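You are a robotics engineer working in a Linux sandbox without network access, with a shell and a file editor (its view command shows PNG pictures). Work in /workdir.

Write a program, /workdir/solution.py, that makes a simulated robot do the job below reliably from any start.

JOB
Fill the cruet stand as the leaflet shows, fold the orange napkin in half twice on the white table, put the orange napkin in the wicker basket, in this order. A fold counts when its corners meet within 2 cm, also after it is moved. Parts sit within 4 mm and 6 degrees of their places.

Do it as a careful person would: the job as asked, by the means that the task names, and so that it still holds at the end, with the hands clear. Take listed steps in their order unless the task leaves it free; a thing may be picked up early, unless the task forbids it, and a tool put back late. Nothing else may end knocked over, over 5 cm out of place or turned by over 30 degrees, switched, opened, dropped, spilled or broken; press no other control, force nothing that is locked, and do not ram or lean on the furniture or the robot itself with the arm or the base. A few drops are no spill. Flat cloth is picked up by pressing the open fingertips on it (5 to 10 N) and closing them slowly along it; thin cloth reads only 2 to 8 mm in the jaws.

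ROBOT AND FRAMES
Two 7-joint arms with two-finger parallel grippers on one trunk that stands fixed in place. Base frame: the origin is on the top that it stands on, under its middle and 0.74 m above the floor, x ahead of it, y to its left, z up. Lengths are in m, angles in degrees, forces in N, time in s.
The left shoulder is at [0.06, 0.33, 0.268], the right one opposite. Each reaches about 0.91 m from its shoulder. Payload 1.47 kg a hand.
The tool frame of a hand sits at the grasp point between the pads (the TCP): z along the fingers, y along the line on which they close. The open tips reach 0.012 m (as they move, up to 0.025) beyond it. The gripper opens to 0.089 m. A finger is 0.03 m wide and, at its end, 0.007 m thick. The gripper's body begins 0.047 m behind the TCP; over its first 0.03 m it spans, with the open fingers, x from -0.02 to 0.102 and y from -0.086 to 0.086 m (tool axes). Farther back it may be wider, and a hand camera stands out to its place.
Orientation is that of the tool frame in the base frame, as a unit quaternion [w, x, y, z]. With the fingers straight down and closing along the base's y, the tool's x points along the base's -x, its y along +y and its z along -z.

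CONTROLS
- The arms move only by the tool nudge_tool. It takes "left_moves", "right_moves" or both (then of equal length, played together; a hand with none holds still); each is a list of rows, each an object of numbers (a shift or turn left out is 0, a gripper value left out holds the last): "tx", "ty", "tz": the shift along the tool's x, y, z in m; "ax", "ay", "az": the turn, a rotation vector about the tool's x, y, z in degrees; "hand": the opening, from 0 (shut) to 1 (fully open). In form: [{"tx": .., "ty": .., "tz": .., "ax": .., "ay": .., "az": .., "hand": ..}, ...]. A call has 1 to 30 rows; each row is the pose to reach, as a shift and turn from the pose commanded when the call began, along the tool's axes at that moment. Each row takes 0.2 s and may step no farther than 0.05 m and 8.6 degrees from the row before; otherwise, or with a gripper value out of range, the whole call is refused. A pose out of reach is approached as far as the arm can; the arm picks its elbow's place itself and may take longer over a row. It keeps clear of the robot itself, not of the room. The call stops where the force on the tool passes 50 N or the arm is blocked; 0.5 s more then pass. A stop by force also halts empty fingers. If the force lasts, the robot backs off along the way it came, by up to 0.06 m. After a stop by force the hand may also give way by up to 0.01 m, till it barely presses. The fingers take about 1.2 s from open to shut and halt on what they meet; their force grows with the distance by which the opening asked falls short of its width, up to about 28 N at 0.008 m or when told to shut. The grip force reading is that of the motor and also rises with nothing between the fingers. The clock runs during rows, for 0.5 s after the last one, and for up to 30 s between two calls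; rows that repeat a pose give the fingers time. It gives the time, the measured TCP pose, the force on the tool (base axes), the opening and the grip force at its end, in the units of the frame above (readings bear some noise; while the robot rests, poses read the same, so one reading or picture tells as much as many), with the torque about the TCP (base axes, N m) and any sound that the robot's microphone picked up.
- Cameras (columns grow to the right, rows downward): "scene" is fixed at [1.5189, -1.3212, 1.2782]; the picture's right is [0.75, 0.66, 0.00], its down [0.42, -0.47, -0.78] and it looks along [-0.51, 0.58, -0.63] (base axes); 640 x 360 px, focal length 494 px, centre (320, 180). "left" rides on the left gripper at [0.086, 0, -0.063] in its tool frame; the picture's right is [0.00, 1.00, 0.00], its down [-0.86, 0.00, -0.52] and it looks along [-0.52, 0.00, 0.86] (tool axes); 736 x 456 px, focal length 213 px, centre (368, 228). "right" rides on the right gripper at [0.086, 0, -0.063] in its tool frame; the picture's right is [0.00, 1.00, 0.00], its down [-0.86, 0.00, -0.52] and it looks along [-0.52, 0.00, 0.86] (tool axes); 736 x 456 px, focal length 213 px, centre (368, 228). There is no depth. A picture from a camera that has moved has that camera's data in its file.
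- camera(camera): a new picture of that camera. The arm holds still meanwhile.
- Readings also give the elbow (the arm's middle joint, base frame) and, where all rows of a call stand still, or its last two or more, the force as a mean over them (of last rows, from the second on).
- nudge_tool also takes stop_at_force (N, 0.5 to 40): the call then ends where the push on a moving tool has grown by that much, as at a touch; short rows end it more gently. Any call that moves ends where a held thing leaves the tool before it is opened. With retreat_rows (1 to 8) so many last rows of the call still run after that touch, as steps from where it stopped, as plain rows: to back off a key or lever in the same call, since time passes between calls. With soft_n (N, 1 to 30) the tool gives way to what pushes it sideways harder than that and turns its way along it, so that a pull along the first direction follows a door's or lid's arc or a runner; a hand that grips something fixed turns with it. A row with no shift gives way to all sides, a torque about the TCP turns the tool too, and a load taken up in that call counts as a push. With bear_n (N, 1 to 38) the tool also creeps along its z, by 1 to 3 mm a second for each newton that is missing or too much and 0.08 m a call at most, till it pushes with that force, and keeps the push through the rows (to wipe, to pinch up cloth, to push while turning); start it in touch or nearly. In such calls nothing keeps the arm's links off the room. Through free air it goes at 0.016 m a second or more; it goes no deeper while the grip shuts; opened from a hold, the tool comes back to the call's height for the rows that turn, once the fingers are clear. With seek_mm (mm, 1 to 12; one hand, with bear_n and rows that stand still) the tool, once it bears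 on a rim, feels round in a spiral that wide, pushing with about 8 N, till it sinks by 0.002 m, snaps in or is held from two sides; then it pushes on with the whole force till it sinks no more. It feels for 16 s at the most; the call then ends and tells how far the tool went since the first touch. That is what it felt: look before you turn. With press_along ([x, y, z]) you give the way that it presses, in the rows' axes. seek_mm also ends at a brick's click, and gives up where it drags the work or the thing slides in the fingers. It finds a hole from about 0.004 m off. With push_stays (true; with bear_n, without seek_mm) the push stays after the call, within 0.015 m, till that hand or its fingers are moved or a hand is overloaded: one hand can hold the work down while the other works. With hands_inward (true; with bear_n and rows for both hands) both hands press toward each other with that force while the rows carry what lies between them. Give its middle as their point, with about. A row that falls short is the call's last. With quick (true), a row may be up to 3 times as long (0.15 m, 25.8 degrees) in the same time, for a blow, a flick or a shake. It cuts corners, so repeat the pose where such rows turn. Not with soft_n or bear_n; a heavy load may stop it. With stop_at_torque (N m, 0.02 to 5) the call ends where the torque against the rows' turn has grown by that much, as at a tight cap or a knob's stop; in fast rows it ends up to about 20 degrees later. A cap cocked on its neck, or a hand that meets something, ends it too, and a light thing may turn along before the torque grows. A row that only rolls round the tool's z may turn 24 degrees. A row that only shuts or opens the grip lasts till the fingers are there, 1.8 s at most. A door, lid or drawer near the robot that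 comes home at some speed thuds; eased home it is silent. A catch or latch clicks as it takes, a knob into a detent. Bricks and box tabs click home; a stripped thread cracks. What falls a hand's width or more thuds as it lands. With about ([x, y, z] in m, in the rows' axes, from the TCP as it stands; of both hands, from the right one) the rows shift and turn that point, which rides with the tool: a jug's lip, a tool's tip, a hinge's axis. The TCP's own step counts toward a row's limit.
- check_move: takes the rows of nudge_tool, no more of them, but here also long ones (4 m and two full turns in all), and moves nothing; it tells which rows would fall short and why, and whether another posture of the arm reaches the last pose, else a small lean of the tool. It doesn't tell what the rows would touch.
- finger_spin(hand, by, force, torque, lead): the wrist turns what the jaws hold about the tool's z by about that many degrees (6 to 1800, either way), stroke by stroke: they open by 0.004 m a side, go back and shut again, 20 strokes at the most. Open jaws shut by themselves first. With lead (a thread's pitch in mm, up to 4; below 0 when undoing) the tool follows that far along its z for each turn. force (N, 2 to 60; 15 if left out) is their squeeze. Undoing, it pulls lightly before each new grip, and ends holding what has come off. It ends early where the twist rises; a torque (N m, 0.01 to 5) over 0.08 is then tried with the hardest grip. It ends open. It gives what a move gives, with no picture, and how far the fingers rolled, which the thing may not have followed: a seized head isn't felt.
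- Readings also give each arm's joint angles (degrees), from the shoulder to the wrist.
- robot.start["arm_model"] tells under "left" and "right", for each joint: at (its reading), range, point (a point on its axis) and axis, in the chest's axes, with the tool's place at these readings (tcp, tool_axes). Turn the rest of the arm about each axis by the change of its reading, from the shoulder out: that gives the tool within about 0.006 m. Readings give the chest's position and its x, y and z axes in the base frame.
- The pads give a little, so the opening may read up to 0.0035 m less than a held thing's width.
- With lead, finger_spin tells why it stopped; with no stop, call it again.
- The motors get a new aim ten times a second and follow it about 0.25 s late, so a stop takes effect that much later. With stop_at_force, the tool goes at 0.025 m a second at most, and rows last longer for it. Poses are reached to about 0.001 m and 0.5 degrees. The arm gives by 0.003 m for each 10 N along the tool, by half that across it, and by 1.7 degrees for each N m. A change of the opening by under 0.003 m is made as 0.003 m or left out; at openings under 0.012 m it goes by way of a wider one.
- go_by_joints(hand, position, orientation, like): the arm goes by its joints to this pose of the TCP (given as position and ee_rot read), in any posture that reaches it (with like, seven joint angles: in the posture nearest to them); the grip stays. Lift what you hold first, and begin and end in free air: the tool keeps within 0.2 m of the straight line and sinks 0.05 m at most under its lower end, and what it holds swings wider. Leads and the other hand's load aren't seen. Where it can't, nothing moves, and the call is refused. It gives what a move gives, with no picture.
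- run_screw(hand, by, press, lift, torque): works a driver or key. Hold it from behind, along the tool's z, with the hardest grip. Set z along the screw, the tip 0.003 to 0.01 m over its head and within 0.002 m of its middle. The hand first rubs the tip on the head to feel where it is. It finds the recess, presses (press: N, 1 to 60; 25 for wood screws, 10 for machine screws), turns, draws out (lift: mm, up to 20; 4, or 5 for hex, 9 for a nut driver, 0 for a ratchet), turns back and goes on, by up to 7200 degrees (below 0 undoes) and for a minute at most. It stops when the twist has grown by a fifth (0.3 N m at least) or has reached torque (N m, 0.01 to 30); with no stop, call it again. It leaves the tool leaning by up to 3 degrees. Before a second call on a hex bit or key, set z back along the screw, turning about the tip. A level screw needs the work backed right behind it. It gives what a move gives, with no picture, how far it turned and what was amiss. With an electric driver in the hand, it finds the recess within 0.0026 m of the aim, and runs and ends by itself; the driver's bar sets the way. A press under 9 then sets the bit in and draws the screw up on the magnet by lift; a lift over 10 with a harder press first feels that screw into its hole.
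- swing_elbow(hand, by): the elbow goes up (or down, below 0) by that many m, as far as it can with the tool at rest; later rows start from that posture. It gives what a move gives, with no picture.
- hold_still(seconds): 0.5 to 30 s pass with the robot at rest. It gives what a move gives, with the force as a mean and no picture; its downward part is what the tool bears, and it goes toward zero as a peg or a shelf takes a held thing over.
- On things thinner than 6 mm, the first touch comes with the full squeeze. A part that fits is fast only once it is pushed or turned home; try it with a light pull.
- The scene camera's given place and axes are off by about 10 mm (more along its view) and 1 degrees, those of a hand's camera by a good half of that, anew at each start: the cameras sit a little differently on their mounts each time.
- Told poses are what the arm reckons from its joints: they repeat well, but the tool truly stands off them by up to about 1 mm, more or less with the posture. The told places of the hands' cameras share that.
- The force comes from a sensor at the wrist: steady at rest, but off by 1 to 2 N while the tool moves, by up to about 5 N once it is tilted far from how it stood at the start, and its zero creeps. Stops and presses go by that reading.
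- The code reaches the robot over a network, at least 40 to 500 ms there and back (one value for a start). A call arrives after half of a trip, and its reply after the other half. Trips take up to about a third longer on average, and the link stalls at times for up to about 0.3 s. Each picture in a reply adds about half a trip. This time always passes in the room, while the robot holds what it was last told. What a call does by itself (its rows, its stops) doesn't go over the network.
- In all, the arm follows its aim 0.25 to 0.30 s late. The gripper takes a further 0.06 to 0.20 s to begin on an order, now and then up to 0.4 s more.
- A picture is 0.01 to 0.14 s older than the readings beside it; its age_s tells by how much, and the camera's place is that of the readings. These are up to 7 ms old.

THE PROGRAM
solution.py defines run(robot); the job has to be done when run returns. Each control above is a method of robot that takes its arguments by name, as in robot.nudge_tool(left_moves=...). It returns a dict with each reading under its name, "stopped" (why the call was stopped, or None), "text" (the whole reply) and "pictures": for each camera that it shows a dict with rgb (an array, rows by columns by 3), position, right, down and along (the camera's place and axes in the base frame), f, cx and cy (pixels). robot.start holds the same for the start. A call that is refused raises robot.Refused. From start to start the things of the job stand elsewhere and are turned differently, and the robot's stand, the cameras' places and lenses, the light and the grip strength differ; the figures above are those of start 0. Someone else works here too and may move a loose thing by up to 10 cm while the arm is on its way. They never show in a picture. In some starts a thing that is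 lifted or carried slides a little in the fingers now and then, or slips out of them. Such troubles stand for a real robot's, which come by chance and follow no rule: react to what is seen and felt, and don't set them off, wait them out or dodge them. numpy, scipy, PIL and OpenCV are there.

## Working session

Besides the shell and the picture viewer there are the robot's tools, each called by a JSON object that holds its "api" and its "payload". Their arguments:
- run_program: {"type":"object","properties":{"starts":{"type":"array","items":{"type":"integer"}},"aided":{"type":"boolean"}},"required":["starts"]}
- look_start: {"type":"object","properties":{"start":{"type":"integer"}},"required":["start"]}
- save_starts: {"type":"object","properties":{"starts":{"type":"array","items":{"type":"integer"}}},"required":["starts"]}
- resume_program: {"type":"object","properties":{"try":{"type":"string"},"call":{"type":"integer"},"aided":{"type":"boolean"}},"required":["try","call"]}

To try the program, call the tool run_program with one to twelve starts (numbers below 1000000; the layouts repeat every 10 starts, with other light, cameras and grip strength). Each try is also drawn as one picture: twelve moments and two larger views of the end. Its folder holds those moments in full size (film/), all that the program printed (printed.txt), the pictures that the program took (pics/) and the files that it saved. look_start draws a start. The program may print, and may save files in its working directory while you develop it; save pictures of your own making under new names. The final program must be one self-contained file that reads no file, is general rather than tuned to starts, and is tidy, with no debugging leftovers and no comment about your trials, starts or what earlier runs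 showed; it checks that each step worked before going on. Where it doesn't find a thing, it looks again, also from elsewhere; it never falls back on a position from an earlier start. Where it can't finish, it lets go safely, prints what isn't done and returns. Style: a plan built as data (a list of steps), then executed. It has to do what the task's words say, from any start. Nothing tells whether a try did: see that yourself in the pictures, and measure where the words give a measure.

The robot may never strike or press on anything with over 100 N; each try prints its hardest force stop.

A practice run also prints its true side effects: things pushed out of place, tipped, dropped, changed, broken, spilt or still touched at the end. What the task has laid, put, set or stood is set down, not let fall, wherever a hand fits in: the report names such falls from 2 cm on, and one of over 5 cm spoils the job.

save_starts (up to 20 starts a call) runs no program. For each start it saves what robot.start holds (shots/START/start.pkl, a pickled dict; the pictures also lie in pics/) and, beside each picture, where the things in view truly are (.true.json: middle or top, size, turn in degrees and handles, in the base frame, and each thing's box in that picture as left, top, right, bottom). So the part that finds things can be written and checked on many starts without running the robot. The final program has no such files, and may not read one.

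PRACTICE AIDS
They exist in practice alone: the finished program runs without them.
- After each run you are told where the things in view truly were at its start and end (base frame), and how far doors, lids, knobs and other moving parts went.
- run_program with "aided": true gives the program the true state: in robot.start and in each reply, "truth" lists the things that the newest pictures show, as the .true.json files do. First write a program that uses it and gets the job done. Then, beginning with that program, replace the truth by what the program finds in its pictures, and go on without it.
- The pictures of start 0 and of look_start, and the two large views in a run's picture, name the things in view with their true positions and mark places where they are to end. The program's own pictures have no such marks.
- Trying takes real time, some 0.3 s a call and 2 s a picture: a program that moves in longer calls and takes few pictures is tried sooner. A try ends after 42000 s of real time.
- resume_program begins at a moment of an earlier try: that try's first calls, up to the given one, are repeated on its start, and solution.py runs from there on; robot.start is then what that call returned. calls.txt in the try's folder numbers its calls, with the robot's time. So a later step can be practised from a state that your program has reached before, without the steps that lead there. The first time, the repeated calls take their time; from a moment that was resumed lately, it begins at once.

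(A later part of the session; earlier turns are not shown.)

```bash
cd /workdir; ls; wc -l src/*.py; cat dev/build.sh
```

```text
__pycache__
dev
pics
runs
shots
solution.py
src
start0
view
  281 src/a_base.py
  105 src/b_view.py
  170 src/c_find.py
   66 src/d_cruetfind.py
   73 src/e_clothfind.py
  114 src/f_eyes.py
  189 src/g_cruets.py
  145 src/h_fingers.py
  209 src/i_napkin.py
   44 src/j_plan.py
 1396 total
#!/bin/sh
# build.sh [extra dev files] ; with no argument the clean program
cd /workdir; cat src/[a-j]_*.py "$@" > solution.py; python -m py_compile solution.py
```

View /workdir/view/a.png

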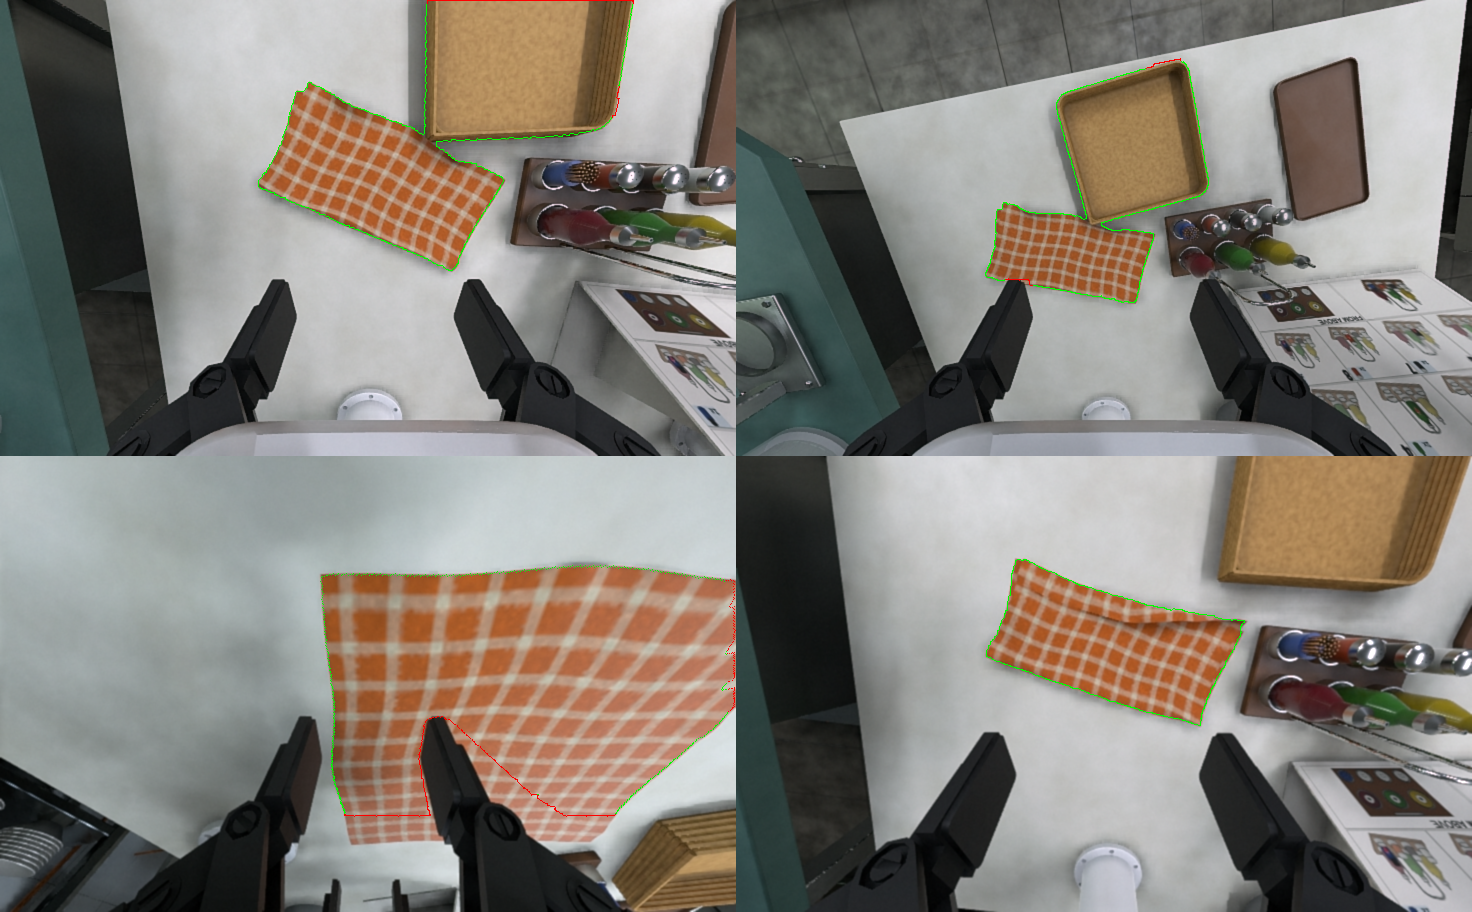

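```bash
cd /workdir; cat src/h_fingers.py src/i_napkin.py
```

```text
# ------------------------------------------------------------------ handling cloth

# A pinch sets one finger on the cloth (depth in from the hem) and the other on the table (outside it).
# The hand is rolled till the load on the two, from -1 (all on the inner) to 1 (all on the outer), lies
# within balance. The outer finger then sweeps the hem up against the inner one, pressing with bear.
Pinch = namedtuple("Pinch", "depth outside thickness dig bear balance follow reads stay", defaults=[1.0])
SINGLE_HEM = Pinch(0.045, 0.007, 0.001, 0.0, 6, (-0.35, 0.35), 1.0, (0.0012, 0.006))
DOUBLE_HEM = Pinch(0.044, 0.008, 0.0013, 0.001, 6, (-0.55, 0.45), 1.0, (0.0036, 0.008))
WHOLE_FOLD = Pinch(0.075, 0.0135, 0.0005, 0.0, 8, (-0.6, -0.2), 0.7, (0.003, 0.03))


class Fingers:
    """Slides, pinches and lays cloth."""

    def __init__(self, arms):
        self.arms = arms

    def slide(self, hand, places):
        """Press on the cloth and lead it through places, each its middle's x, y and the hand's side."""
        def over(place, height):
            return at_tip(np.r_[place[:2], height], attitude(place[2]))

        arms = self.arms
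        arms.glide({hand: reaching(hand, np.r_[places[0][:2], 0.16], places[0][2])}, 0.07)
        arms.move(hand, over(places[0], 0.06), over(places[0], 0.025))
        arms.move(hand, over(places[0], 0.0), step=0.008)
        arms.settle(hand, bear_n=5)
        for here, there in zip(places, places[1:]):
            height = tip_of(arms.pose(hand))[2]
            count = max(1, int(abs(there[2] - here[2]) / 4))
            arms.move(hand, *[over(here + (there - here) * k / count, height) for k in range(1, count + 1)],
                      step=0.02, bear_n=5)
        arms.rise(hand, 0.12)

    def poise(self, pinch, hems, inward, side):
        """Bring the hands over their places at the hems; returns their poses as a function of height."""
        opening = pinch.depth + pinch.outside
        middles = {hand: hem + inward * (pinch.depth - opening / 2) for hand, hem in hems.items()}
        roll = -inward * np.degrees(np.arctan(pinch.thickness / (opening + FINGER_END)))

        def at(height):
            return {hand: reaching(hand, np.r_[middle, height], side, roll, True) for hand, middle in middles.items()}

        if max(np.linalg.norm(self.arms.pose(hand).p[:2] - middles[hand]) for hand in hems) > 0.04 or \
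                max(abs(wrap(side_and_lean(self.arms.pose(hand).R)[0] - side)) for hand in hems) > 20:
            self.arms.glide({hand: reaching(hand, np.r_[middle, TRAVEL_HEIGHT], side)
                             for hand, middle in middles.items()}, opening)
        self.arms.follow([at(0.06)], step=0.03, opening=opening)
        return at

    def pinch(self, pinch, at, inward):
        """Take up the hems; returns whether each hand holds as much cloth as it should."""
        arms, opening, hands = self.arms, pinch.depth + pinch.outside, list(at(0.03))
        arms.follow([at(0.032)], step=0.03)
        if any(abs(arms.opening(hand) - opening) > 0.002 for hand in hands):
            arms.grip(hands, opening)
        arms.follow([at(0.008 + pinch.thickness + finger_reach(opening) - TIP)], step=0.008)
        self._level(pinch, hands, inward)
        arms.call("nudge_tool", **{hand + "_moves": self._sweep(pinch, hand, inward) for hand in hands},
                  bear_n=pinch.bear)
        ease = [{"tz": -rise, "hand": 0.0} for rise in (0.002, 0.004, 0.005, 0.005, 0.006, 0.006)]
        arms.call("nudge_tool", **{hand + "_moves": ease for hand in hands})
        return all(pinch.reads[0] <= arms.opening(hand) <= pinch.reads[1] for hand in hands)

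    def _level(self, pinch, hands, inward):
        arms, opening = self.arms, pinch.depth + pinch.outside
        unloaded = {hand: arms.wrench(hand) for hand in hands}
        rolls = dict.fromkeys(hands, 0.0)
        for attempt in range(10):
            moves = {hand + "_moves": [{"ax": rolls[hand]}] * (4 if attempt else 6) for hand in hands}
            arms.call("nudge_tool", **moves, bear_n=pinch.bear, push_stays=True)
            for hand in hands:
                R = arms.pose(hand).R
                force, torque = arms.wrench(hand) - unloaded[hand]
                torque -= np.cross(R[:, 2] * finger_reach(opening), force)
                sense = np.sign(R[:2, 1] @ inward)
                balance = sense * (torque @ R[:, 0]) / max(force[2], 2) / (opening / 2 + 0.003)
                good = balance <= pinch.balance[1] and (balance >= pinch.balance[0] or attempt >= 5)
                error = np.clip(balance - np.mean(pinch.balance), -1, 1)
                rolls[hand] = 0.0 if good else float(sense * error * 0.035 / (opening + FINGER_END))
            if not any(rolls.values()):
                return

    def _sweep(self, pinch, hand, inward):
        """Rows that shut the hand while its inner fingertip stays put and the outer one stays on the table."""
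        R, start = self.arms.pose(hand).R, self.arms.opening(hand)
        sense = np.sign(R[:2, 1] @ inward)
        drop = max(0.0, np.tan(np.radians(-inward @ side_and_lean(R)[1]))) * (
            pinch.depth + pinch.outside + FINGER_END)

        def fingertip(opening):
            return np.array([0, pinch.stay * sense * opening / 2, pinch.follow * finger_reach(opening)])

        def dig(opening):
            return pinch.dig * np.clip((start - 0.01 - opening) / 0.015, 0, 1)

        def slope(opening):
            return np.degrees(np.arctan((drop + dig(opening)) / (opening + FINGER_END)))

        rows = []
        for opening in np.linspace(start, 0, max(5, int(start / 0.005)) + 1)[1:]:
            roll = -sense * (slope(max(opening, 0.02)) - slope(start))
            x, y, z = fingertip(start) - Rotation.from_euler("x", roll, degrees=True).apply(fingertip(opening))
            rows.append({"tx": x, "ty": y, "tz": z - dig(opening), "ax": roll,
                         "hand": max(opening, 0.014) / FULL_OPENING if opening else 0.0})
        return rows + rows[-1:] * 3

    def spread(self, hands, forward, opening):
        """Open the hands so that the rear finger stays put and the other one pushes the hem forward."""
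        moves = {}
        for hand in hands:
            R, rows = self.arms.pose(hand).R, []
            for width in np.linspace(0.004, opening, 6)[1:]:
                x, y, z = R.T @ np.r_[forward * width / 2, abs(R[2, 1]) * width / 2]
                rows.append({"tx": x, "ty": y, "tz": z, "hand": max(width, 0.014) / FULL_OPENING})
            moves[hand + "_moves"] = rows + rows[-1:] * 2
        self.arms.call("nudge_tool", **moves)

    def stroke(self, hands, way, rise=0.03):
        """Move the hands level by way, then up."""
        poses = {hand: self.arms.pose(hand) for hand in hands}
        self.arms.release([{hand: shifted(pose, np.r_[way, z]) for hand, pose in poses.items()} for z in (0, rise)],
                          step=0.008)

    def lay_over(self, ends, forward, side, height, short, stroke, slack=0.0):
        """Lift the pinched hems and lay them over, so that they come to lie at ends."""
        arms = self.arms
        starts = {hand: tip_of(arms.pose(hand))[:2] for hand in ends}
        inward = {"left": heading(side) * -slack, "right": heading(side) * slack}

        def at(places, ahead, z):
            return {hand: reaching(hand, np.r_[place + forward * ahead + inward[hand], z], side)
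                    for hand, place in places.items()}

        arms.follow([at(starts, 0, 0.04)], step=0.008)
        arms.follow([at(starts, 0.015, 0.08), at(starts, 0.06, 0.14)], step=0.02)
        arms.follow([at(ends, -back, back - 0.033) for back in (0.16, 0.12, 0.085)], step=0.02)
        last = {hand: shifted(pose, np.r_[-forward * (short + 0.02), 0])
                for hand, pose in at(ends, 0.02, height).items()}
        arms.follow([at(ends, -0.06, 0.03), last], step=0.01)
        self.spread(ends, forward, 0.03)
        self.stroke(ends, forward * stroke)
        arms.release([at(ends, -0.08, 0.17)], step=0.03)


# ------------------------------------------------------------------ the napkin

INSET = 0.065                # how far from its corners the napkin is taken for the first fold


def rectangle(half, place):
    """Points round the edge of a rectangle."""
    along, edge = np.linspace(-1, 1, 13), np.ones(13)
    points = np.vstack([np.c_[along, edge], np.c_[along, -edge], np.c_[edge, along], np.c_[-edge, along]])
    return points * half @ spin(place[2])[:2, :2].T + place[:2]


def room_for(half, place, obstacles):
    """How far a rectangle at place keeps from the points obstacles."""
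    return box_distance((obstacles - place[:2]) @ spin(place[2])[:2, :2], half).min()


class Napkin:
    """Folds the napkin and puts it away; the left hand does all but the first fold alone."""

    hand = "left"

    def __init__(self, arms, eyes):
        self.arms, self.eyes, self.fingers = arms, eyes, Fingers(arms)
        self.middle, self.facing = None, 0.0

    def see(self, height=0.22):
        """Look down on the napkin; returns it as a Cloth."""
        eyes = self.eyes
        for attempt in range(5):
            if self.middle is None:
                self.middle = eyes.search(self.hand, spot_napkin, "napkin")
            view = eyes.look_down(self.hand, self.middle, min(0.33, height + 0.03 * attempt))
            rim, true_edge = napkin_rim(view, self.middle)
            if rim is None:
                self.middle = None
                continue
            cloth = Cloth(rim, self.facing)
            self.middle, self.facing = cloth.middle, cloth.turn
            eyes.table_edge = eyes.table_edge or find_table_edge(view)
            if true_edge.all():
                return cloth
        raise Trouble("the napkin does not show as a whole")

    def see_basket(self):
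        eyes = self.eyes
        for _ in range(3):
            if eyes.basket is not None:
                spot = eyes.basket[:2] + [-0.05, 0.08]
                eyes.basket = find_basket(eyes.look_down(self.hand, spot, 0.24))
                if eyes.basket is not None:
                    return eyes.basket
            eyes.basket = eyes.search(self.hand, find_basket, "basket")
        raise Trouble("the basket does not show clearly")

    def obstacles(self):
        eyes = self.eyes
        return np.vstack([rectangle(BASKET_HALF, eyes.basket), rectangle(BOARD_HALF, eyes.stand),
                          SHOULDER["left"][:2] + 0.07 * np.array([heading(a) for a in range(0, 360, 15)]),
                          np.c_[np.linspace(0, 0.9, 60), np.full(60, eyes.table_edge + 0.005)]])

    def bring(self, cloth, goal, height=0.22):
        """Slide the napkin to goal (its middle's x, y and its turn); returns it as it then lies."""
        obstacles = self.obstacles()
        for _ in range(4):
            start = np.r_[cloth.middle, cloth.turn]
            if np.linalg.norm((goal - start) * [1, 1, 0.003]) < 0.012:
                return cloth
            via = detour(start, goal, lambda place: room_for(cloth.size / 2, place, obstacles), 0.03)
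            offset = [0, 0, -10 - (start[2] + goal[2]) / 2]
            self.fingers.slide(self.hand, [start + offset, via + offset, goal + offset])
            self.middle, self.facing = goal[:2], goal[2]
            cloth = self.see(height)
        raise Trouble("the napkin does not slide to where it is needed")

    def take(self, pinch, cloth, hems, inward, side):
        """Pinch up the hems, if the napkin still lies as cloth; returns whether they are held."""
        fingers = self.fingers
        at = fingers.poise(pinch, hems, inward, side)
        rim, true_edge = napkin_rim(self.eyes.look(self.hand), cloth.middle)
        near = [] if rim is None else rim[true_edge & (np.linalg.norm(rim - hems[self.hand], axis=1) < 0.1)]
        if len(near) < 30 or np.percentile(KDTree(cloth.rim).query(near)[0], 70) > 0.01:
            return False
        if fingers.pinch(pinch, at, inward):
            return True
        fingers.spread(hems, -inward, 0.03)
        fingers.stroke(hems, -inward * 0.025)
        return False

    def _bench(self):
        """The place for the first fold: clear of things, and within easy reach of both hands."""
        eyes, left, right = self.eyes, SHOULDER["left"][:2], SHOULDER["right"][:2]
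        half = np.full(2, NAPKIN_HALF)
        basket, stand = rectangle(BASKET_HALF, eyes.basket), rectangle(BOARD_HALF, eyes.stand)
        best = None
        for place in map(np.array, itertools.product(
                np.arange(0.35, 0.5, 0.005), np.arange(eyes.table_edge - 0.4, eyes.table_edge - 0.2, 0.005),
                range(-35, 1, 5))):
            h = NAPKIN_HALF
            left_grip, right_grip, right_end, *outermost = place[:2] + np.array([
                (0.019 - h, h - INSET), (0.019 - h, INSET - h), (h + 0.02, INSET - h),
                (0.019 - h, h - INSET + 0.11), (h, h - INSET + 0.11), (-h, h + 0.01)]) @ spin(place[2])[:2, :2].T
            room = room_for(half, place, basket)
            beyond = np.linalg.norm(np.vstack([basket, stand]) - right_end, axis=1).min()
            slack = [room - 0.024, room_for(half, place, stand) - 0.03, room_for(half, place, left[None]) - 0.11,
                     eyes.table_edge - 0.025 - max(y for _, y in outermost), np.linalg.norm(right_grip - left) - 0.16,
                     beyond - 0.033]
            stretch = np.linalg.norm(right_end - right)
            cost = (100 * np.maximum(np.negative(slack), 0).sum() + 2 * max(0, 0.035 - room)
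                    + 6 * max(0, 0.044 - beyond)
                    + 10 * max(0, 0.255 - np.linalg.norm(left_grip - left))
                    + 2 * max(0, right_grip[1] - left[1])
                    + max(stretch, 0.62) + 5 * max(0, stretch - 0.76)
                    + 1.5 * max(np.linalg.norm(right_grip - right), 0.69)
                    + 0.02 * np.linalg.norm(place[:2] - self.middle) + 0.0003 * abs(place[2]))
            if best is None or cost < best[0]:
                best = cost, place
        return best[1]

    def fold_once(self):
        """Lay the near hem over onto the far one, with both hands."""
        arms, eyes = self.arms, self.eyes
        eyes.park("right")
        self.see_basket()
        for _ in range(4):
            cloth = self.see(0.28)
            if eyes.table_edge is None:
                eyes.table_edge = eyes.search(self.hand, find_table_edge, "table's edge")
            cloth = self.bring(cloth, self._bench(), 0.26)
            near_right, near_left, far_right, far_left = (cloth.corner(a, b) for a in (-1, 1) for b in (-1, 1))
            side = bearing(near_left - near_right + far_left - far_right)
            forward, across = heading(side - 90), heading(side)
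            hems = {"left": near_left - INSET * across, "right": near_right + INSET * across}
            far = {"left": far_left + (far_right - far_left) * INSET / (2 * NAPKIN_HALF) - 0.001 * forward,
                   "right": far_right + (far_left - far_right) * INSET / (2 * NAPKIN_HALF) + 0.007 * forward}
            if arms.pose("right").p[1] < -0.25:
                arms.glide({"right": reaching("right", [0.5, -0.2, 0.31], 90)})
            if self.take(SINGLE_HEM, cloth, hems, forward, side):
                break
            self._clear_right_hand()
        else:
            raise Trouble("the napkin's hem could not be picked up")
        grips = {hand: tip_of(arms.pose(hand))[:2] for hand in HANDS}
        ends = {hand: grips[hand] + forward * ((far[hand] - grips[hand]) @ forward) - 0.012 * across
                for hand in HANDS}
        self.fingers.lay_over(ends, forward, side, 0.006, 0.036, 0.036, slack=0.004)
        self._clear_right_hand()
        self.middle = self.middle + forward * NAPKIN_HALF / 2
        self._check_size(self.see(), (NAPKIN_HALF, 2 * NAPKIN_HALF))

    def _clear_right_hand(self):
        self.arms.rise("right", 0.24)
        self.eyes.park("right")

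    def _check_size(self, cloth, size):
        self.cloth = cloth
        if np.abs(cloth.size - size - 0.008).max() > 0.025:
            raise Trouble("the folded napkin measures %.0f by %.0f cm" % tuple(100 * cloth.size))

    def fold_again(self):
        """Lay the left end over onto the right one."""
        cloth, hand = self.cloth, self.hand
        for _ in range(4):
            cloth = self.bring(cloth, np.array([0.44, self.eyes.table_edge - 0.325, 0.0]))
            ahead = cloth.axes[:, 0]
            start, end = cloth.corner(1, 1) - 0.004 * ahead, cloth.corner(1, -1) - cloth.axes @ [0.006, -0.002]
            forward = unit(end - start)
            side = bearing(forward) + 90
            hem = start + 0.085 * unit(cloth.corner(-1, 1) - start)
            if self.take(DOUBLE_HEM, cloth, {hand: hem}, forward, side):
                break
            cloth = self.see()
        else:
            raise Trouble("the napkin's end could not be picked up")
        end = end + heading(side) * ((hem - start) @ heading(side) + 0.003)
        self.fingers.lay_over({hand: end}, forward, side, 0.008, 0.038, 0.025)
        self.middle = self.middle + forward * NAPKIN_HALF / 2
        self._check_size(self.see(0.17), (NAPKIN_HALF, NAPKIN_HALF))

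    def put_in_basket(self):
        """Turn the last crease toward the basket, take the napkin by it and draw it in over the rim."""
        arms, hand, cloth = self.arms, self.hand, self.cloth
        for _ in range(4):
            basket = self.see_basket()
            forward = heading(basket[2] - 90)
            cloth = self.bring(self.see(0.17), np.r_[basket[:2] - 0.265 * forward, basket[2] + 180], 0.17)
            side = basket[2]
            offset = -0.045 * heading(side)
            along = (cloth.rim - cloth.middle - offset) @ spin(side)[:2, :2]
            hem = cloth.middle + offset - forward * along[np.abs(along[:, 0]) < 0.03, 1].min()
            if self.take(WHOLE_FOLD, cloth, {hand: hem}, -forward, side):
                break
        else:
            raise Trouble("the folded napkin could not be picked up")
        grip = tip_of(arms.pose(hand))[:2]
        end = basket[:2] + forward * (0.097 - WHOLE_FOLD.depth) + offset

        def at(place, ahead, height):
            return reaching(hand, np.r_[place + forward * ahead, height], side)

        arms.move(hand, at(grip, 0, 0.04), step=0.008)
        arms.move(hand, at(grip, 0.01, 0.075), at(grip, 0.09, 0.075), at(end, -0.06, 0.075), step=0.012)
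        arms.move(hand, at(end, -0.02, 0.045), at(end, 0, 0.018), step=0.01)
        self.fingers.spread([hand], forward, 0.036)
        rim, _ = napkin_rim(self.eyes.look_down(hand, basket[:2], 0.2), basket[:2], in_basket=True)
        if rim is None or box_distance((rim - basket[:2]) @ spin(basket[2])[:2, :2], BASKET_HALF).max() > 0.005:
            raise Trouble("the napkin does not lie inside the basket")
```

```bash
cd /workdir; cat src/a_base.py src/b_view.py src/e_clothfind.py
```

```text
import itertools
from collections import namedtuple

import cv2
import numpy as np
from scipy import ndimage
from scipy.optimize import least_squares
from scipy.spatial import KDTree
from scipy.spatial.transform import Rotation

# ------------------------------------------------------------------ the robot

HANDS = ("left", "right")
SHOULDER = {"left": np.array([0.06, 0.33, 0.268]), "right": np.array([0.06, -0.33, 0.268])}
FULL_OPENING, FINGER_WIDTH, FINGER_END = 0.089, 0.03, 0.007
TIP = 0.025                  # how far nearly shut fingertips reach beyond the TCP
WRIST_BACK, WRIST_SIDE = 0.247, 0.076
UPPER_ARM, FOREARM = 0.2977, 0.3511
LEAST_ARM_RISE = {"left": 15.0, "right": 19.5}   # the elbows stay this far up, to pass over things
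UP = np.array([0.0, 0.0, 1.0])
MOUNT_SPREAD = np.array([0.005] * 3 + [0.008] * 3)   # how far a hand camera may sit off its told place

Pose = namedtuple("Pose", "p R")


class Trouble(Exception):
    """A step did not work out."""


class Slipped(Trouble):
    """A held thing left the fingers."""


def heading(degrees):
    return np.array([np.cos(np.radians(degrees)), np.sin(np.radians(degrees))])


def bearing(v):
    return float(np.degrees(np.arctan2(v[1], v[0])))


def wrap(degrees):
    return (degrees + 180.0) % 360.0 - 180.0


def unit(v):
    return v / (np.linalg.norm(v, axis=-1, keepdims=True) + 1e-12)


def spin(degrees):
    return Rotation.from_euler("z", degrees, degrees=True).as_matrix()


def tip_over(lean):
    """The turn that tips the vertical toward the level vector lean (its length in degrees)."""
    return Rotation.from_rotvec([-lean[1], lean[0], 0.0], degrees=True).as_matrix()


def attitude(camera_side, lean=(0.0, 0.0)):
    """Fingers down, the camera toward the bearing camera_side, the wrist leaning by lean."""
    return tip_over(lean) @ spin(camera_side) @ np.diag([1.0, -1.0, -1.0])


def lean_of(axis):
    """The lean of an upward axis, as tip_over takes it."""
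    return unit(axis[:2]) * np.degrees(np.arccos(np.clip(axis[2], -1, 1)))


def side_and_lean(R):
    lean = lean_of(-R[:, 2])
    return bearing(tip_over(lean).T @ R[:, 0]), lean


def at_tip(point, R):
    return Pose(np.asarray(point, float) - TIP * R[:, 2], R)


def tip_of(pose):
    return pose.p + TIP * pose.R[:, 2]


def shifted(pose, by):
    return Pose(pose.p + by, pose.R)


def within_reach(hand, pose, rise=None):
    """Whether the arm holds the pose with its upper arm rising enough, and not folded tight."""
    z = pose.R[:, 2]
    flange = pose.p - WRIST_BACK * z - SHOULDER[hand]
    wrist = flange - WRIST_SIDE * unit(flange - (flange @ z) * z)
    d = np.linalg.norm(wrist)
    if not 0.17 < d < 0.635:
        return False
    bend = np.arccos((UPPER_ARM ** 2 + d ** 2 - FOREARM ** 2) / (2 * UPPER_ARM * d))
    return np.degrees(bend + np.arcsin(wrist[2] / d)) >= (rise or LEAST_ARM_RISE[hand])


def reaching(hand, tip, side, lean=(0.0, 0.0), pitch_only=False):
    """The pose with the fingertips at tip, leaning no more beyond lean than the arm needs.

    With pitch_only the line between the fingertips keeps its slope.
    """
    tip = np.asarray(tip, float)
    home = (SHOULDER[hand] - tip)[:2]
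    far = np.linalg.norm(home) > 0.45
    way = unit(home) * (1 if far else -1)
    if pitch_only:
        way = heading(side) * np.sign(heading(side) @ way if far else heading(side)[1] * SHOULDER[hand][1])
    for more in range(0, 46, 2):
        pose = at_tip(tip, attitude(side, lean + way * more))
        room = np.linalg.norm((pose.p - WRIST_BACK * pose.R[:, 2] - SHOULDER[hand])[:2])
        if within_reach(hand, pose) and room > (0.245 if tip[2] < 0.2 else 0.2):
            return shifted(pose, UP * FINGER_WIDTH / 2 * abs(pose.R[2, 0]))
    raise Trouble(f"the {hand} hand cannot reach {tip.round(2)}")


def between(a, b, count):
    turn = Rotation.from_matrix(a.R.T @ b.R).as_rotvec()
    return [Pose(a.p + (b.p - a.p) * k / count,
                 a.R @ Rotation.from_rotvec(turn * k / count).as_matrix())
            for k in range(1, count + 1)]


def rows_needed(a, b, step):
    angle = np.degrees(Rotation.from_matrix(a.R.T @ b.R).magnitude())
    return max(1, int(np.ceil(max(np.linalg.norm(b.p - a.p) / step, angle / 8.0))))


class Arms:
    """The robot's controls, in terms of poses in the base frame."""

    def __init__(self, robot):
        self.robot = robot
        self.state = dict(robot.start)

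    def call(self, control, **arguments):
        try:
            reply = getattr(self.robot, control)(**arguments)
        except self.robot.Refused as refusal:
            raise Trouble(f"{control} was refused: {refusal}")
        self.state.update(reply)
        return reply

    def pose(self, hand):
        w, x, y, z = self.state[hand + "_ee_rot"]
        return Pose(np.array(self.state[hand + "_position"], float),
                    Rotation.from_quat([x, y, z, w]).as_matrix())

    def opening(self, hand):
        return self.state[hand + "_opening"]

    def settle(self, hand, **options):
        """Stand still for a moment; returns the force and the torque on the tool."""
        self.call("nudge_tool", **{hand + "_moves": [{}] * 4}, **options)
        return self.wrench(hand)

    def wrench(self, hand):
        return np.array([self.state[hand + "_wrist_force"], self.state[hand + "_torque"]], float)

    def _row(self, hand, goal, opening):
        now = self.pose(hand)
        shift = now.R.T @ (goal.p - now.p)
        turn = Rotation.from_matrix(now.R.T @ goal.R).as_rotvec(degrees=True)
        row = dict(zip(("tx", "ty", "tz", "ax", "ay", "az"), map(float, (*shift, *turn))))
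        if opening is not None:
            row["hand"] = min(1.0, opening / FULL_OPENING)
        return row

    def follow(self, waypoints, step=0.04, opening=None, **options):
        """Lead the hands together through waypoints, each a dict of hand: Pose.

        Returns whether a touch that was asked for (stop_at_force) ended the move.
        """
        last = {hand: self.pose(hand) for hand in waypoints[0]}
        path = []
        for waypoint in waypoints:
            count = max(rows_needed(last[h], waypoint[h], step) for h in last)
            legs = {h: between(last[h], waypoint[h], count) for h in last}
            path += [{h: legs[h][k] for h in last} for k in range(count)]
            last = waypoint
        for part in np.array_split(np.arange(len(path)), -(-len(path) // 20)):
            moves = {h + "_moves": [self._row(h, path[k][h], opening) for k in part] for h in last}
            stopped = self.call("nudge_tool", **moves, **options)["stopped"]
            if stopped and "left the tool" in stopped:
                raise Slipped(stopped)
            if stopped and "as was asked" in stopped:
                return True
            if stopped:
                raise Trouble(stopped)
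        for hand, goal in last.items():
            if np.linalg.norm(self.pose(hand).p - goal.p) > 0.015:
                raise Trouble(f"the {hand} hand fell short of its goal")
        return False

    def move(self, hand, *poses, **options):
        return self.follow([{hand: pose} for pose in poses], **options)

    def arc(self, hand, goal, count=8):
        """Poses from here to goal that turn the hand the way round that its wrist joint allows."""
        now = self.pose(hand)
        (side0, lean0), (side1, lean1) = side_and_lean(now.R), side_and_lean(goal.R)
        out0, out1 = (bearing(pose.p - SHOULDER[hand]) for pose in (now, goal))
        joint = self.state[hand + "_joint angles"][6] * (1 if hand == "left" else -1)
        rough = wrap(side1 - out1) - joint + out1 - out0
        turn = rough + wrap(side1 - side0 - rough)
        return [Pose(now.p + (goal.p - now.p) * t, attitude(side0 + turn * t, lean0 + (lean1 - lean0) * t))
                for t in np.arange(1, count + 1) / count]

    def glide(self, goals, opening=None):
        """Take the hands through free air to their goals, a dict of hand: Pose."""
        arcs = {hand: self.arc(hand, goal) for hand, goal in goals.items()}
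        self.release([dict(zip(arcs, poses)) for poses in zip(*arcs.values())], step=0.045, opening=opening)
        for hand in goals:
            self.raise_elbow(hand)

    def release(self, waypoints, **options):
        """Follow waypoints with hands that are meant to hold nothing."""
        try:
            self.follow(waypoints, **options)
        except Slipped:
            self.follow(waypoints[-1:], **options)

    def rise(self, hand, height, opening=None):
        """Bring the fingertips straight up to at least this height."""
        now = self.pose(hand)
        tip = tip_of(now)
        if tip[2] < height - 0.005:
            top = shifted(now, UP * (height - tip[2]))
            if not within_reach(hand, top):
                top = reaching(hand, tip_of(top), *side_and_lean(now.R))
            first = shifted(now, UP * min(0.05, height - tip[2]))
            self.release([{hand: first}, {hand: top}], step=0.025, opening=opening)

    def grip(self, hands, opening):
        row = {"hand": min(1.0, opening / FULL_OPENING)}
        self.call("nudge_tool", **{hand + "_moves": [row] for hand in hands})

    def raise_elbow(self, hand):
        """Swing the elbow back up if it has wandered to one side."""
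        elbow = np.array(self.state[hand + "_elbow"]) - SHOULDER[hand]
        pose = self.pose(hand)
        out = unit((pose.p - WRIST_BACK * pose.R[:, 2] - SHOULDER[hand])[:2])
        if abs(out[0] * elbow[1] - out[1] * elbow[0]) > 0.25 * abs(elbow[2]):
            self.call("swing_elbow", hand=hand, by=0.15)


# ------------------------------------------------------------------ the things

# A kind's outline lists (height, radius); hoops are its level edges: height, radius and the angle round
# from the front to which they show; paint is the span of heights that bears its colour; cap is the
# height and radius of a circle on its metal top.
Kind = namedtuple("Kind", "outline hoops paint cap radius height grasp grasp_width")
BOTTLE = Kind(((0.01, 0.0225), (0.062, 0.0225), (0.086, 0.0095), (0.1, 0.0092)),
              ((0.1, 0.0105, 80), (0.108, 0.0105, 150)), (0.035, 0.08), (0.109, 0.008), 0.0225, 0.128, 0.102, 0.021)
SHAKER = Kind(((0.015, 0.016), (0.059, 0.016)), ((0.051, 0.016, 75), (0.0595, 0.016, 140)),
              (0.024, 0.046), (0.062, 0.012), 0.016, 0.066, 0.045, 0.032)
CUP = Kind(((0.01, 0.016), (0.045, 0.016)), ((0.045, 0.016, 125), (0.045, 0.0125, 50)),
           (0.02, 0.04), None, 0.016, 0.066, 0.039, 0.032)
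Cruet = namedtuple("Cruet", "name kind tint ring")
PAD = 0.013                  # the grasp height of a cruet lies this far beyond the TCP

# The stand in its own frame: x from the handle toward the small rings.
BOARD_HALF, BOARD_TOP, RING_TOP = np.array([0.0678, 0.1097]), 0.012, 0.0317
RINGS = ([(-0.0236, 0.072 * k, 0.0252) for k in (-1, 0, 1)]
         + [(0.0424, 0.056 * k, 0.0187) for k in (-1.5, -0.5, 0.5, 1.5)])
HANDLE = np.array([(-0.063, y, z) for y, z in ((-0.036, 0.012), (-0.036, 0.143), (-0.03, 0.155), (-0.018, 0.16),
                                               (0.018, 0.16), (0.03, 0.155), (0.036, 0.143), (0.036, 0.012))])

# What the leaflet shows, in its order; a tint is lightness, redness and yellowness.
LEAFLET = [Cruet("oil bottle", BOTTLE, (0.33, 0.08, 0.31), 0),
           Cruet("green sauce bottle", BOTTLE, (0.28, -0.14, 0.27), 1),
           Cruet("vinegar bottle", BOTTLE, (0.22, 0.26, 0.07), 2),
           Cruet("salt shaker", SHAKER, (0.48, 0.02, 0.0), 3),
           Cruet("pepper shaker", SHAKER, (0.15, 0.12, 0.08), 4),
           Cruet("paprika shaker", SHAKER, (0.28, 0.33, 0.13), 5),
           Cruet("toothpick holder", CUP, (0.27, -0.03, -0.2), 6)]
TRAY_FLOOR = 0.004
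TRAVEL_HEIGHT = 0.18         # fingertips this high pass over the stand and the bottles
BASKET_HALF, BASKET_RIM = np.array([0.12, 0.12]), 0.038
NAPKIN_HALF = 0.1715
WORK_AREA = (0.2, 0.86, -0.72, 0.78)


# ------------------------------------------------------------------ pictures

def finger_reach(opening):
    """How far the fingertips reach beyond the TCP at this opening."""
    return TIP - 0.055 * (1 - np.sqrt(1 - (max(0.0, opening - 0.018) / 0.11) ** 2))


class View:
    """A picture with its camera, balanced so that the white table reads 1 in each colour."""

    def __init__(self, picture, mount, hand=None, opening=0.0):
        self.told = np.array(picture["position"]), np.stack([picture[k] for k in ("right", "down", "along")], 1)
        self.mount = mount
        self.focal, self.middle = picture["f"], np.array([picture["cx"], picture["cy"]]) - 0.5
        rgb = picture["rgb"].astype(np.float32)
        self.clear = np.ones(rgb.shape[:2], np.float32)
        if hand is not None:
            self._hide_gripper(hand, opening)
        samples = self.read(rgb, self.project(plane_grid(WORK_AREA, 0.01)))[self.sees(plane_grid(WORK_AREA, 0.01))]
        samples = samples if len(samples) > 200 else rgb[::8, ::8].reshape(-1, 3)
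        order = np.argsort(samples.min(1))
        self.tone = cv2.GaussianBlur(rgb / np.median(samples[order[-len(order) // 3:]], 0), (0, 0), 0.6)
        self.light, self.redness, self.yellowness = tints(self.tone)
        self.warmth = self.redness + self.yellowness
        self._slopes = {}

    def _hide_gripper(self, hand, opening):
        gap, end = opening / 2, finger_reach(opening)
        levels = [(end + 0.002, gap - 0.001, gap + 0.009, 0.014), (end - 0.035, gap - 0.001, gap + 0.02, 0.018),
                  (-0.04, gap / 2, 0.045 + 0.38 * opening, 0.021), (-0.075, 0.0, 0.06 + 0.38 * opening, 0.021)]
        for side, pair in itertools.product((-1, 1), zip(levels, levels[1:])):
            corners = [(x, side * y, z) for z, *span, half in pair for y in span for x in (-half, half)]
            self._hide(hand.p + np.array(corners) @ hand.R.T)
        self.clear[int(self.middle[1] + 0.63 * self.focal):] = 0

    def hide_cruet(self, kind, foot):
        levels = [(max(0.0, RING_TOP - foot[2]), kind.radius), *kind.outline[1:], (kind.height, kind.outline[-1][1])]
        for pair in zip(levels, levels[1:]):
            self._hide(foot + [(*(radius + 0.003) * heading(a), z) for z, radius in pair for a in range(0, 360, 30)])

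    def _hide(self, corners):
        cv2.fillConvexPoly(self.clear, cv2.convexHull(np.round(self.project(corners)).astype(np.int32)), 0)

    def camera(self, mount=None):
        """The camera's true place and axes; mount is its shift and turn from the told ones."""
        mount = self.mount if mount is None else mount
        position, axes = self.told
        return position + axes @ mount[:3], axes @ Rotation.from_rotvec(mount[3:]).as_matrix()

    def project(self, points, mount=None):
        position, axes = self.camera(mount)
        local = (points - position) @ axes
        return local[..., :2] / np.maximum(local[..., 2:], 1e-3) * self.focal + self.middle

    @staticmethod
    def read(image, pixels):
        flat = pixels.reshape(-1, 2).astype(np.float32)
        padded = np.vstack([flat, np.zeros((-len(flat) % 1024, 2), np.float32)]).reshape(-1, 1024, 2)
        values = cv2.remap(image, np.clip(padded, -9, 9999), None, cv2.INTER_LINEAR)
        return values.reshape(-1, *image.shape[2:])[:len(flat)].reshape(*pixels.shape[:-1], *image.shape[2:])

    def sees(self, points):
        return self.read(self.clear, self.project(points)) > 0.99

    def at(self, image, points):
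        return self.read(image.astype(np.float32), self.project(points))

    def contrast(self, pixels, normals, blur):
        """How strong an edge runs through the pixels across the normals, from 0 to 1."""
        if blur not in self._slopes:
            smooth = cv2.GaussianBlur(np.log(self.tone + 0.08), (0, 0), blur)
            self._slopes[blur] = [np.gradient(smooth, axis=axis) * (blur + 0.6) for axis in (1, 0)]
        across, down = (self.read(slope, pixels) for slope in self._slopes[blur])
        step = np.linalg.norm(across * normals[..., :1] + down * normals[..., 1:], axis=-1)
        drift = np.linalg.norm(across * normals[..., 1:] - down * normals[..., :1], axis=-1)
        return np.maximum(step - 0.7 * drift, 0) / (step + 0.2)


def plane_grid(area, step, z=0.0):
    """Points of a level grid over area (x from, x to, y from, y to): rows along y, columns along x."""
    x, y = np.meshgrid(np.arange(area[0], area[1], step), np.arange(area[2], area[3], step))
    return np.stack([x, y, np.full_like(x, z)], -1)


def around(centre, reach):
    return centre[0] - reach, centre[0] + reach, centre[1] - reach, centre[1] + reach


def placed(points, place):
    """Points of a thing's own frame in the base frame; place is its x, y and turn."""
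    return points @ spin(place[2]).T + [place[0], place[1], 0.0]


def tints(colour):
    """Lightness, and how much redder than green and greener than blue a colour is."""
    total = colour.sum(-1) + 0.03
    return total / 3, (colour[..., 0] - colour[..., 1]) / total, (colour[..., 1] - colour[..., 2]) / total


def image_normals(view, points, ahead):
    pixels = view.project(points)
    along = unit(view.project(ahead) - pixels)
    return pixels, np.stack([-along[..., 1], along[..., 0]], -1)


# ------------------------------------------------------------------ finding the napkin

def orange(view):
    return (view.light > 0.3) & (view.redness > 0.11) & (view.redness > 1.25 * view.yellowness)


def spot_napkin(view):
    """Roughly where the napkin's middle is, or None."""
    step = 0.004
    grid = plane_grid(WORK_AREA, step)
    mask = ((view.at(orange(view), grid) > 0.4) & view.sees(grid)).astype(np.uint8)
    mask = cv2.morphologyEx(mask, cv2.MORPH_CLOSE, np.ones((7, 7), np.uint8))
    mask = cv2.morphologyEx(mask, cv2.MORPH_OPEN, np.ones((19, 19), np.uint8))
    count, labels, stats, _ = cv2.connectedComponentsWithStats(mask)
    if count < 2:
        return None
    return grid[labels == 1 + stats[1:, cv2.CC_STAT_AREA].argmax()][:, :2].mean(0)


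def napkin_rim(view, near, in_basket=False):
    """The outline of the napkin that covers near, and which of its points are true edges, not the end of the view."""
    step = 0.001
    grid = plane_grid(around(near, 0.34), step, 0.008 if in_basket else 0.002)
    seen = view.sees(grid)
    if in_basket:
        cloth, gap = orange(view), 19
    else:
        cloth, gap = view.warmth > np.clip(0.5 * ndimage.maximum_filter(view.warmth, 3), 0.055, 0.16), 7
    mask = ((view.at(cloth & (view.light > 0.25), grid) > 0.5) & seen).astype(np.uint8)
    mask = cv2.morphologyEx(mask, cv2.MORPH_CLOSE, np.ones((gap, gap), np.uint8))
    mask = ndimage.binary_fill_holes(mask).astype(np.uint8)
    count, labels = cv2.connectedComponents(cv2.morphologyEx(mask, cv2.MORPH_OPEN, np.ones((3, 3), np.uint8)))
    votes = np.bincount(labels[view.at(orange(view), grid) > 0.5], minlength=count + 1)[1:]
    if votes.max() * step ** 2 < 0.004:
        return None, None
    contours = cv2.findContours((labels == 1 + votes.argmax()).astype(np.uint8), cv2.RETR_EXTERNAL,
                                cv2.CHAIN_APPROX_NONE)[0]
    columns, rows = max(contours, key=len)[:, 0].T
    return grid[rows, columns, :2], ndimage.binary_erosion(seen, iterations=5)[rows, columns]


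class Cloth:
    """The napkin's outline, with its sides named as seen along the bearing nearest to facing."""

    def __init__(self, rim, facing):
        self.rim = rim
        turn = cv2.minAreaRect((rim * 1000).astype(np.float32))[2]
        self.turn = facing + (turn - facing + 45) % 90 - 45
        self.axes = spin(self.turn)[:2, :2]
        local = rim @ self.axes
        self.middle = self.axes @ (local.max(0) + local.min(0)) / 2
        self.size = np.ptp(local, axis=0)

    def corner(self, ahead, left):
        """The corner that lies ahead (1) or behind (-1), and left (1) or right (-1)."""
        outward = self.axes * [ahead, left]
        local = self.rim @ outward
        tip = local[local.sum(1).argmax()]
        near = local[np.abs(local - tip).max(1) < 0.012]
        return outward @ (near.max(0) + 0.0003)


def find_table_edge(view):
    """The y at which the white table ends on the left, or None."""
    grid = plane_grid((0.3, 0.8, 0.1, 0.95), 0.003)
    on_table = view.at((view.light > 0.5) & (view.redness > -0.04) | (view.warmth > 0.1) & (view.light > 0.25), grid)
    seen = view.sees(grid)
    share = (on_table * seen).sum(1) / np.maximum(seen.sum(1), 1)
    shows = seen.sum(1) > 20
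    beyond = np.flatnonzero(shows & (share < 0.3) & (np.cumsum(shows & (share > 0.7)) > 20))
    return grid[beyond[0], 0, 1] if len(beyond) else None
```

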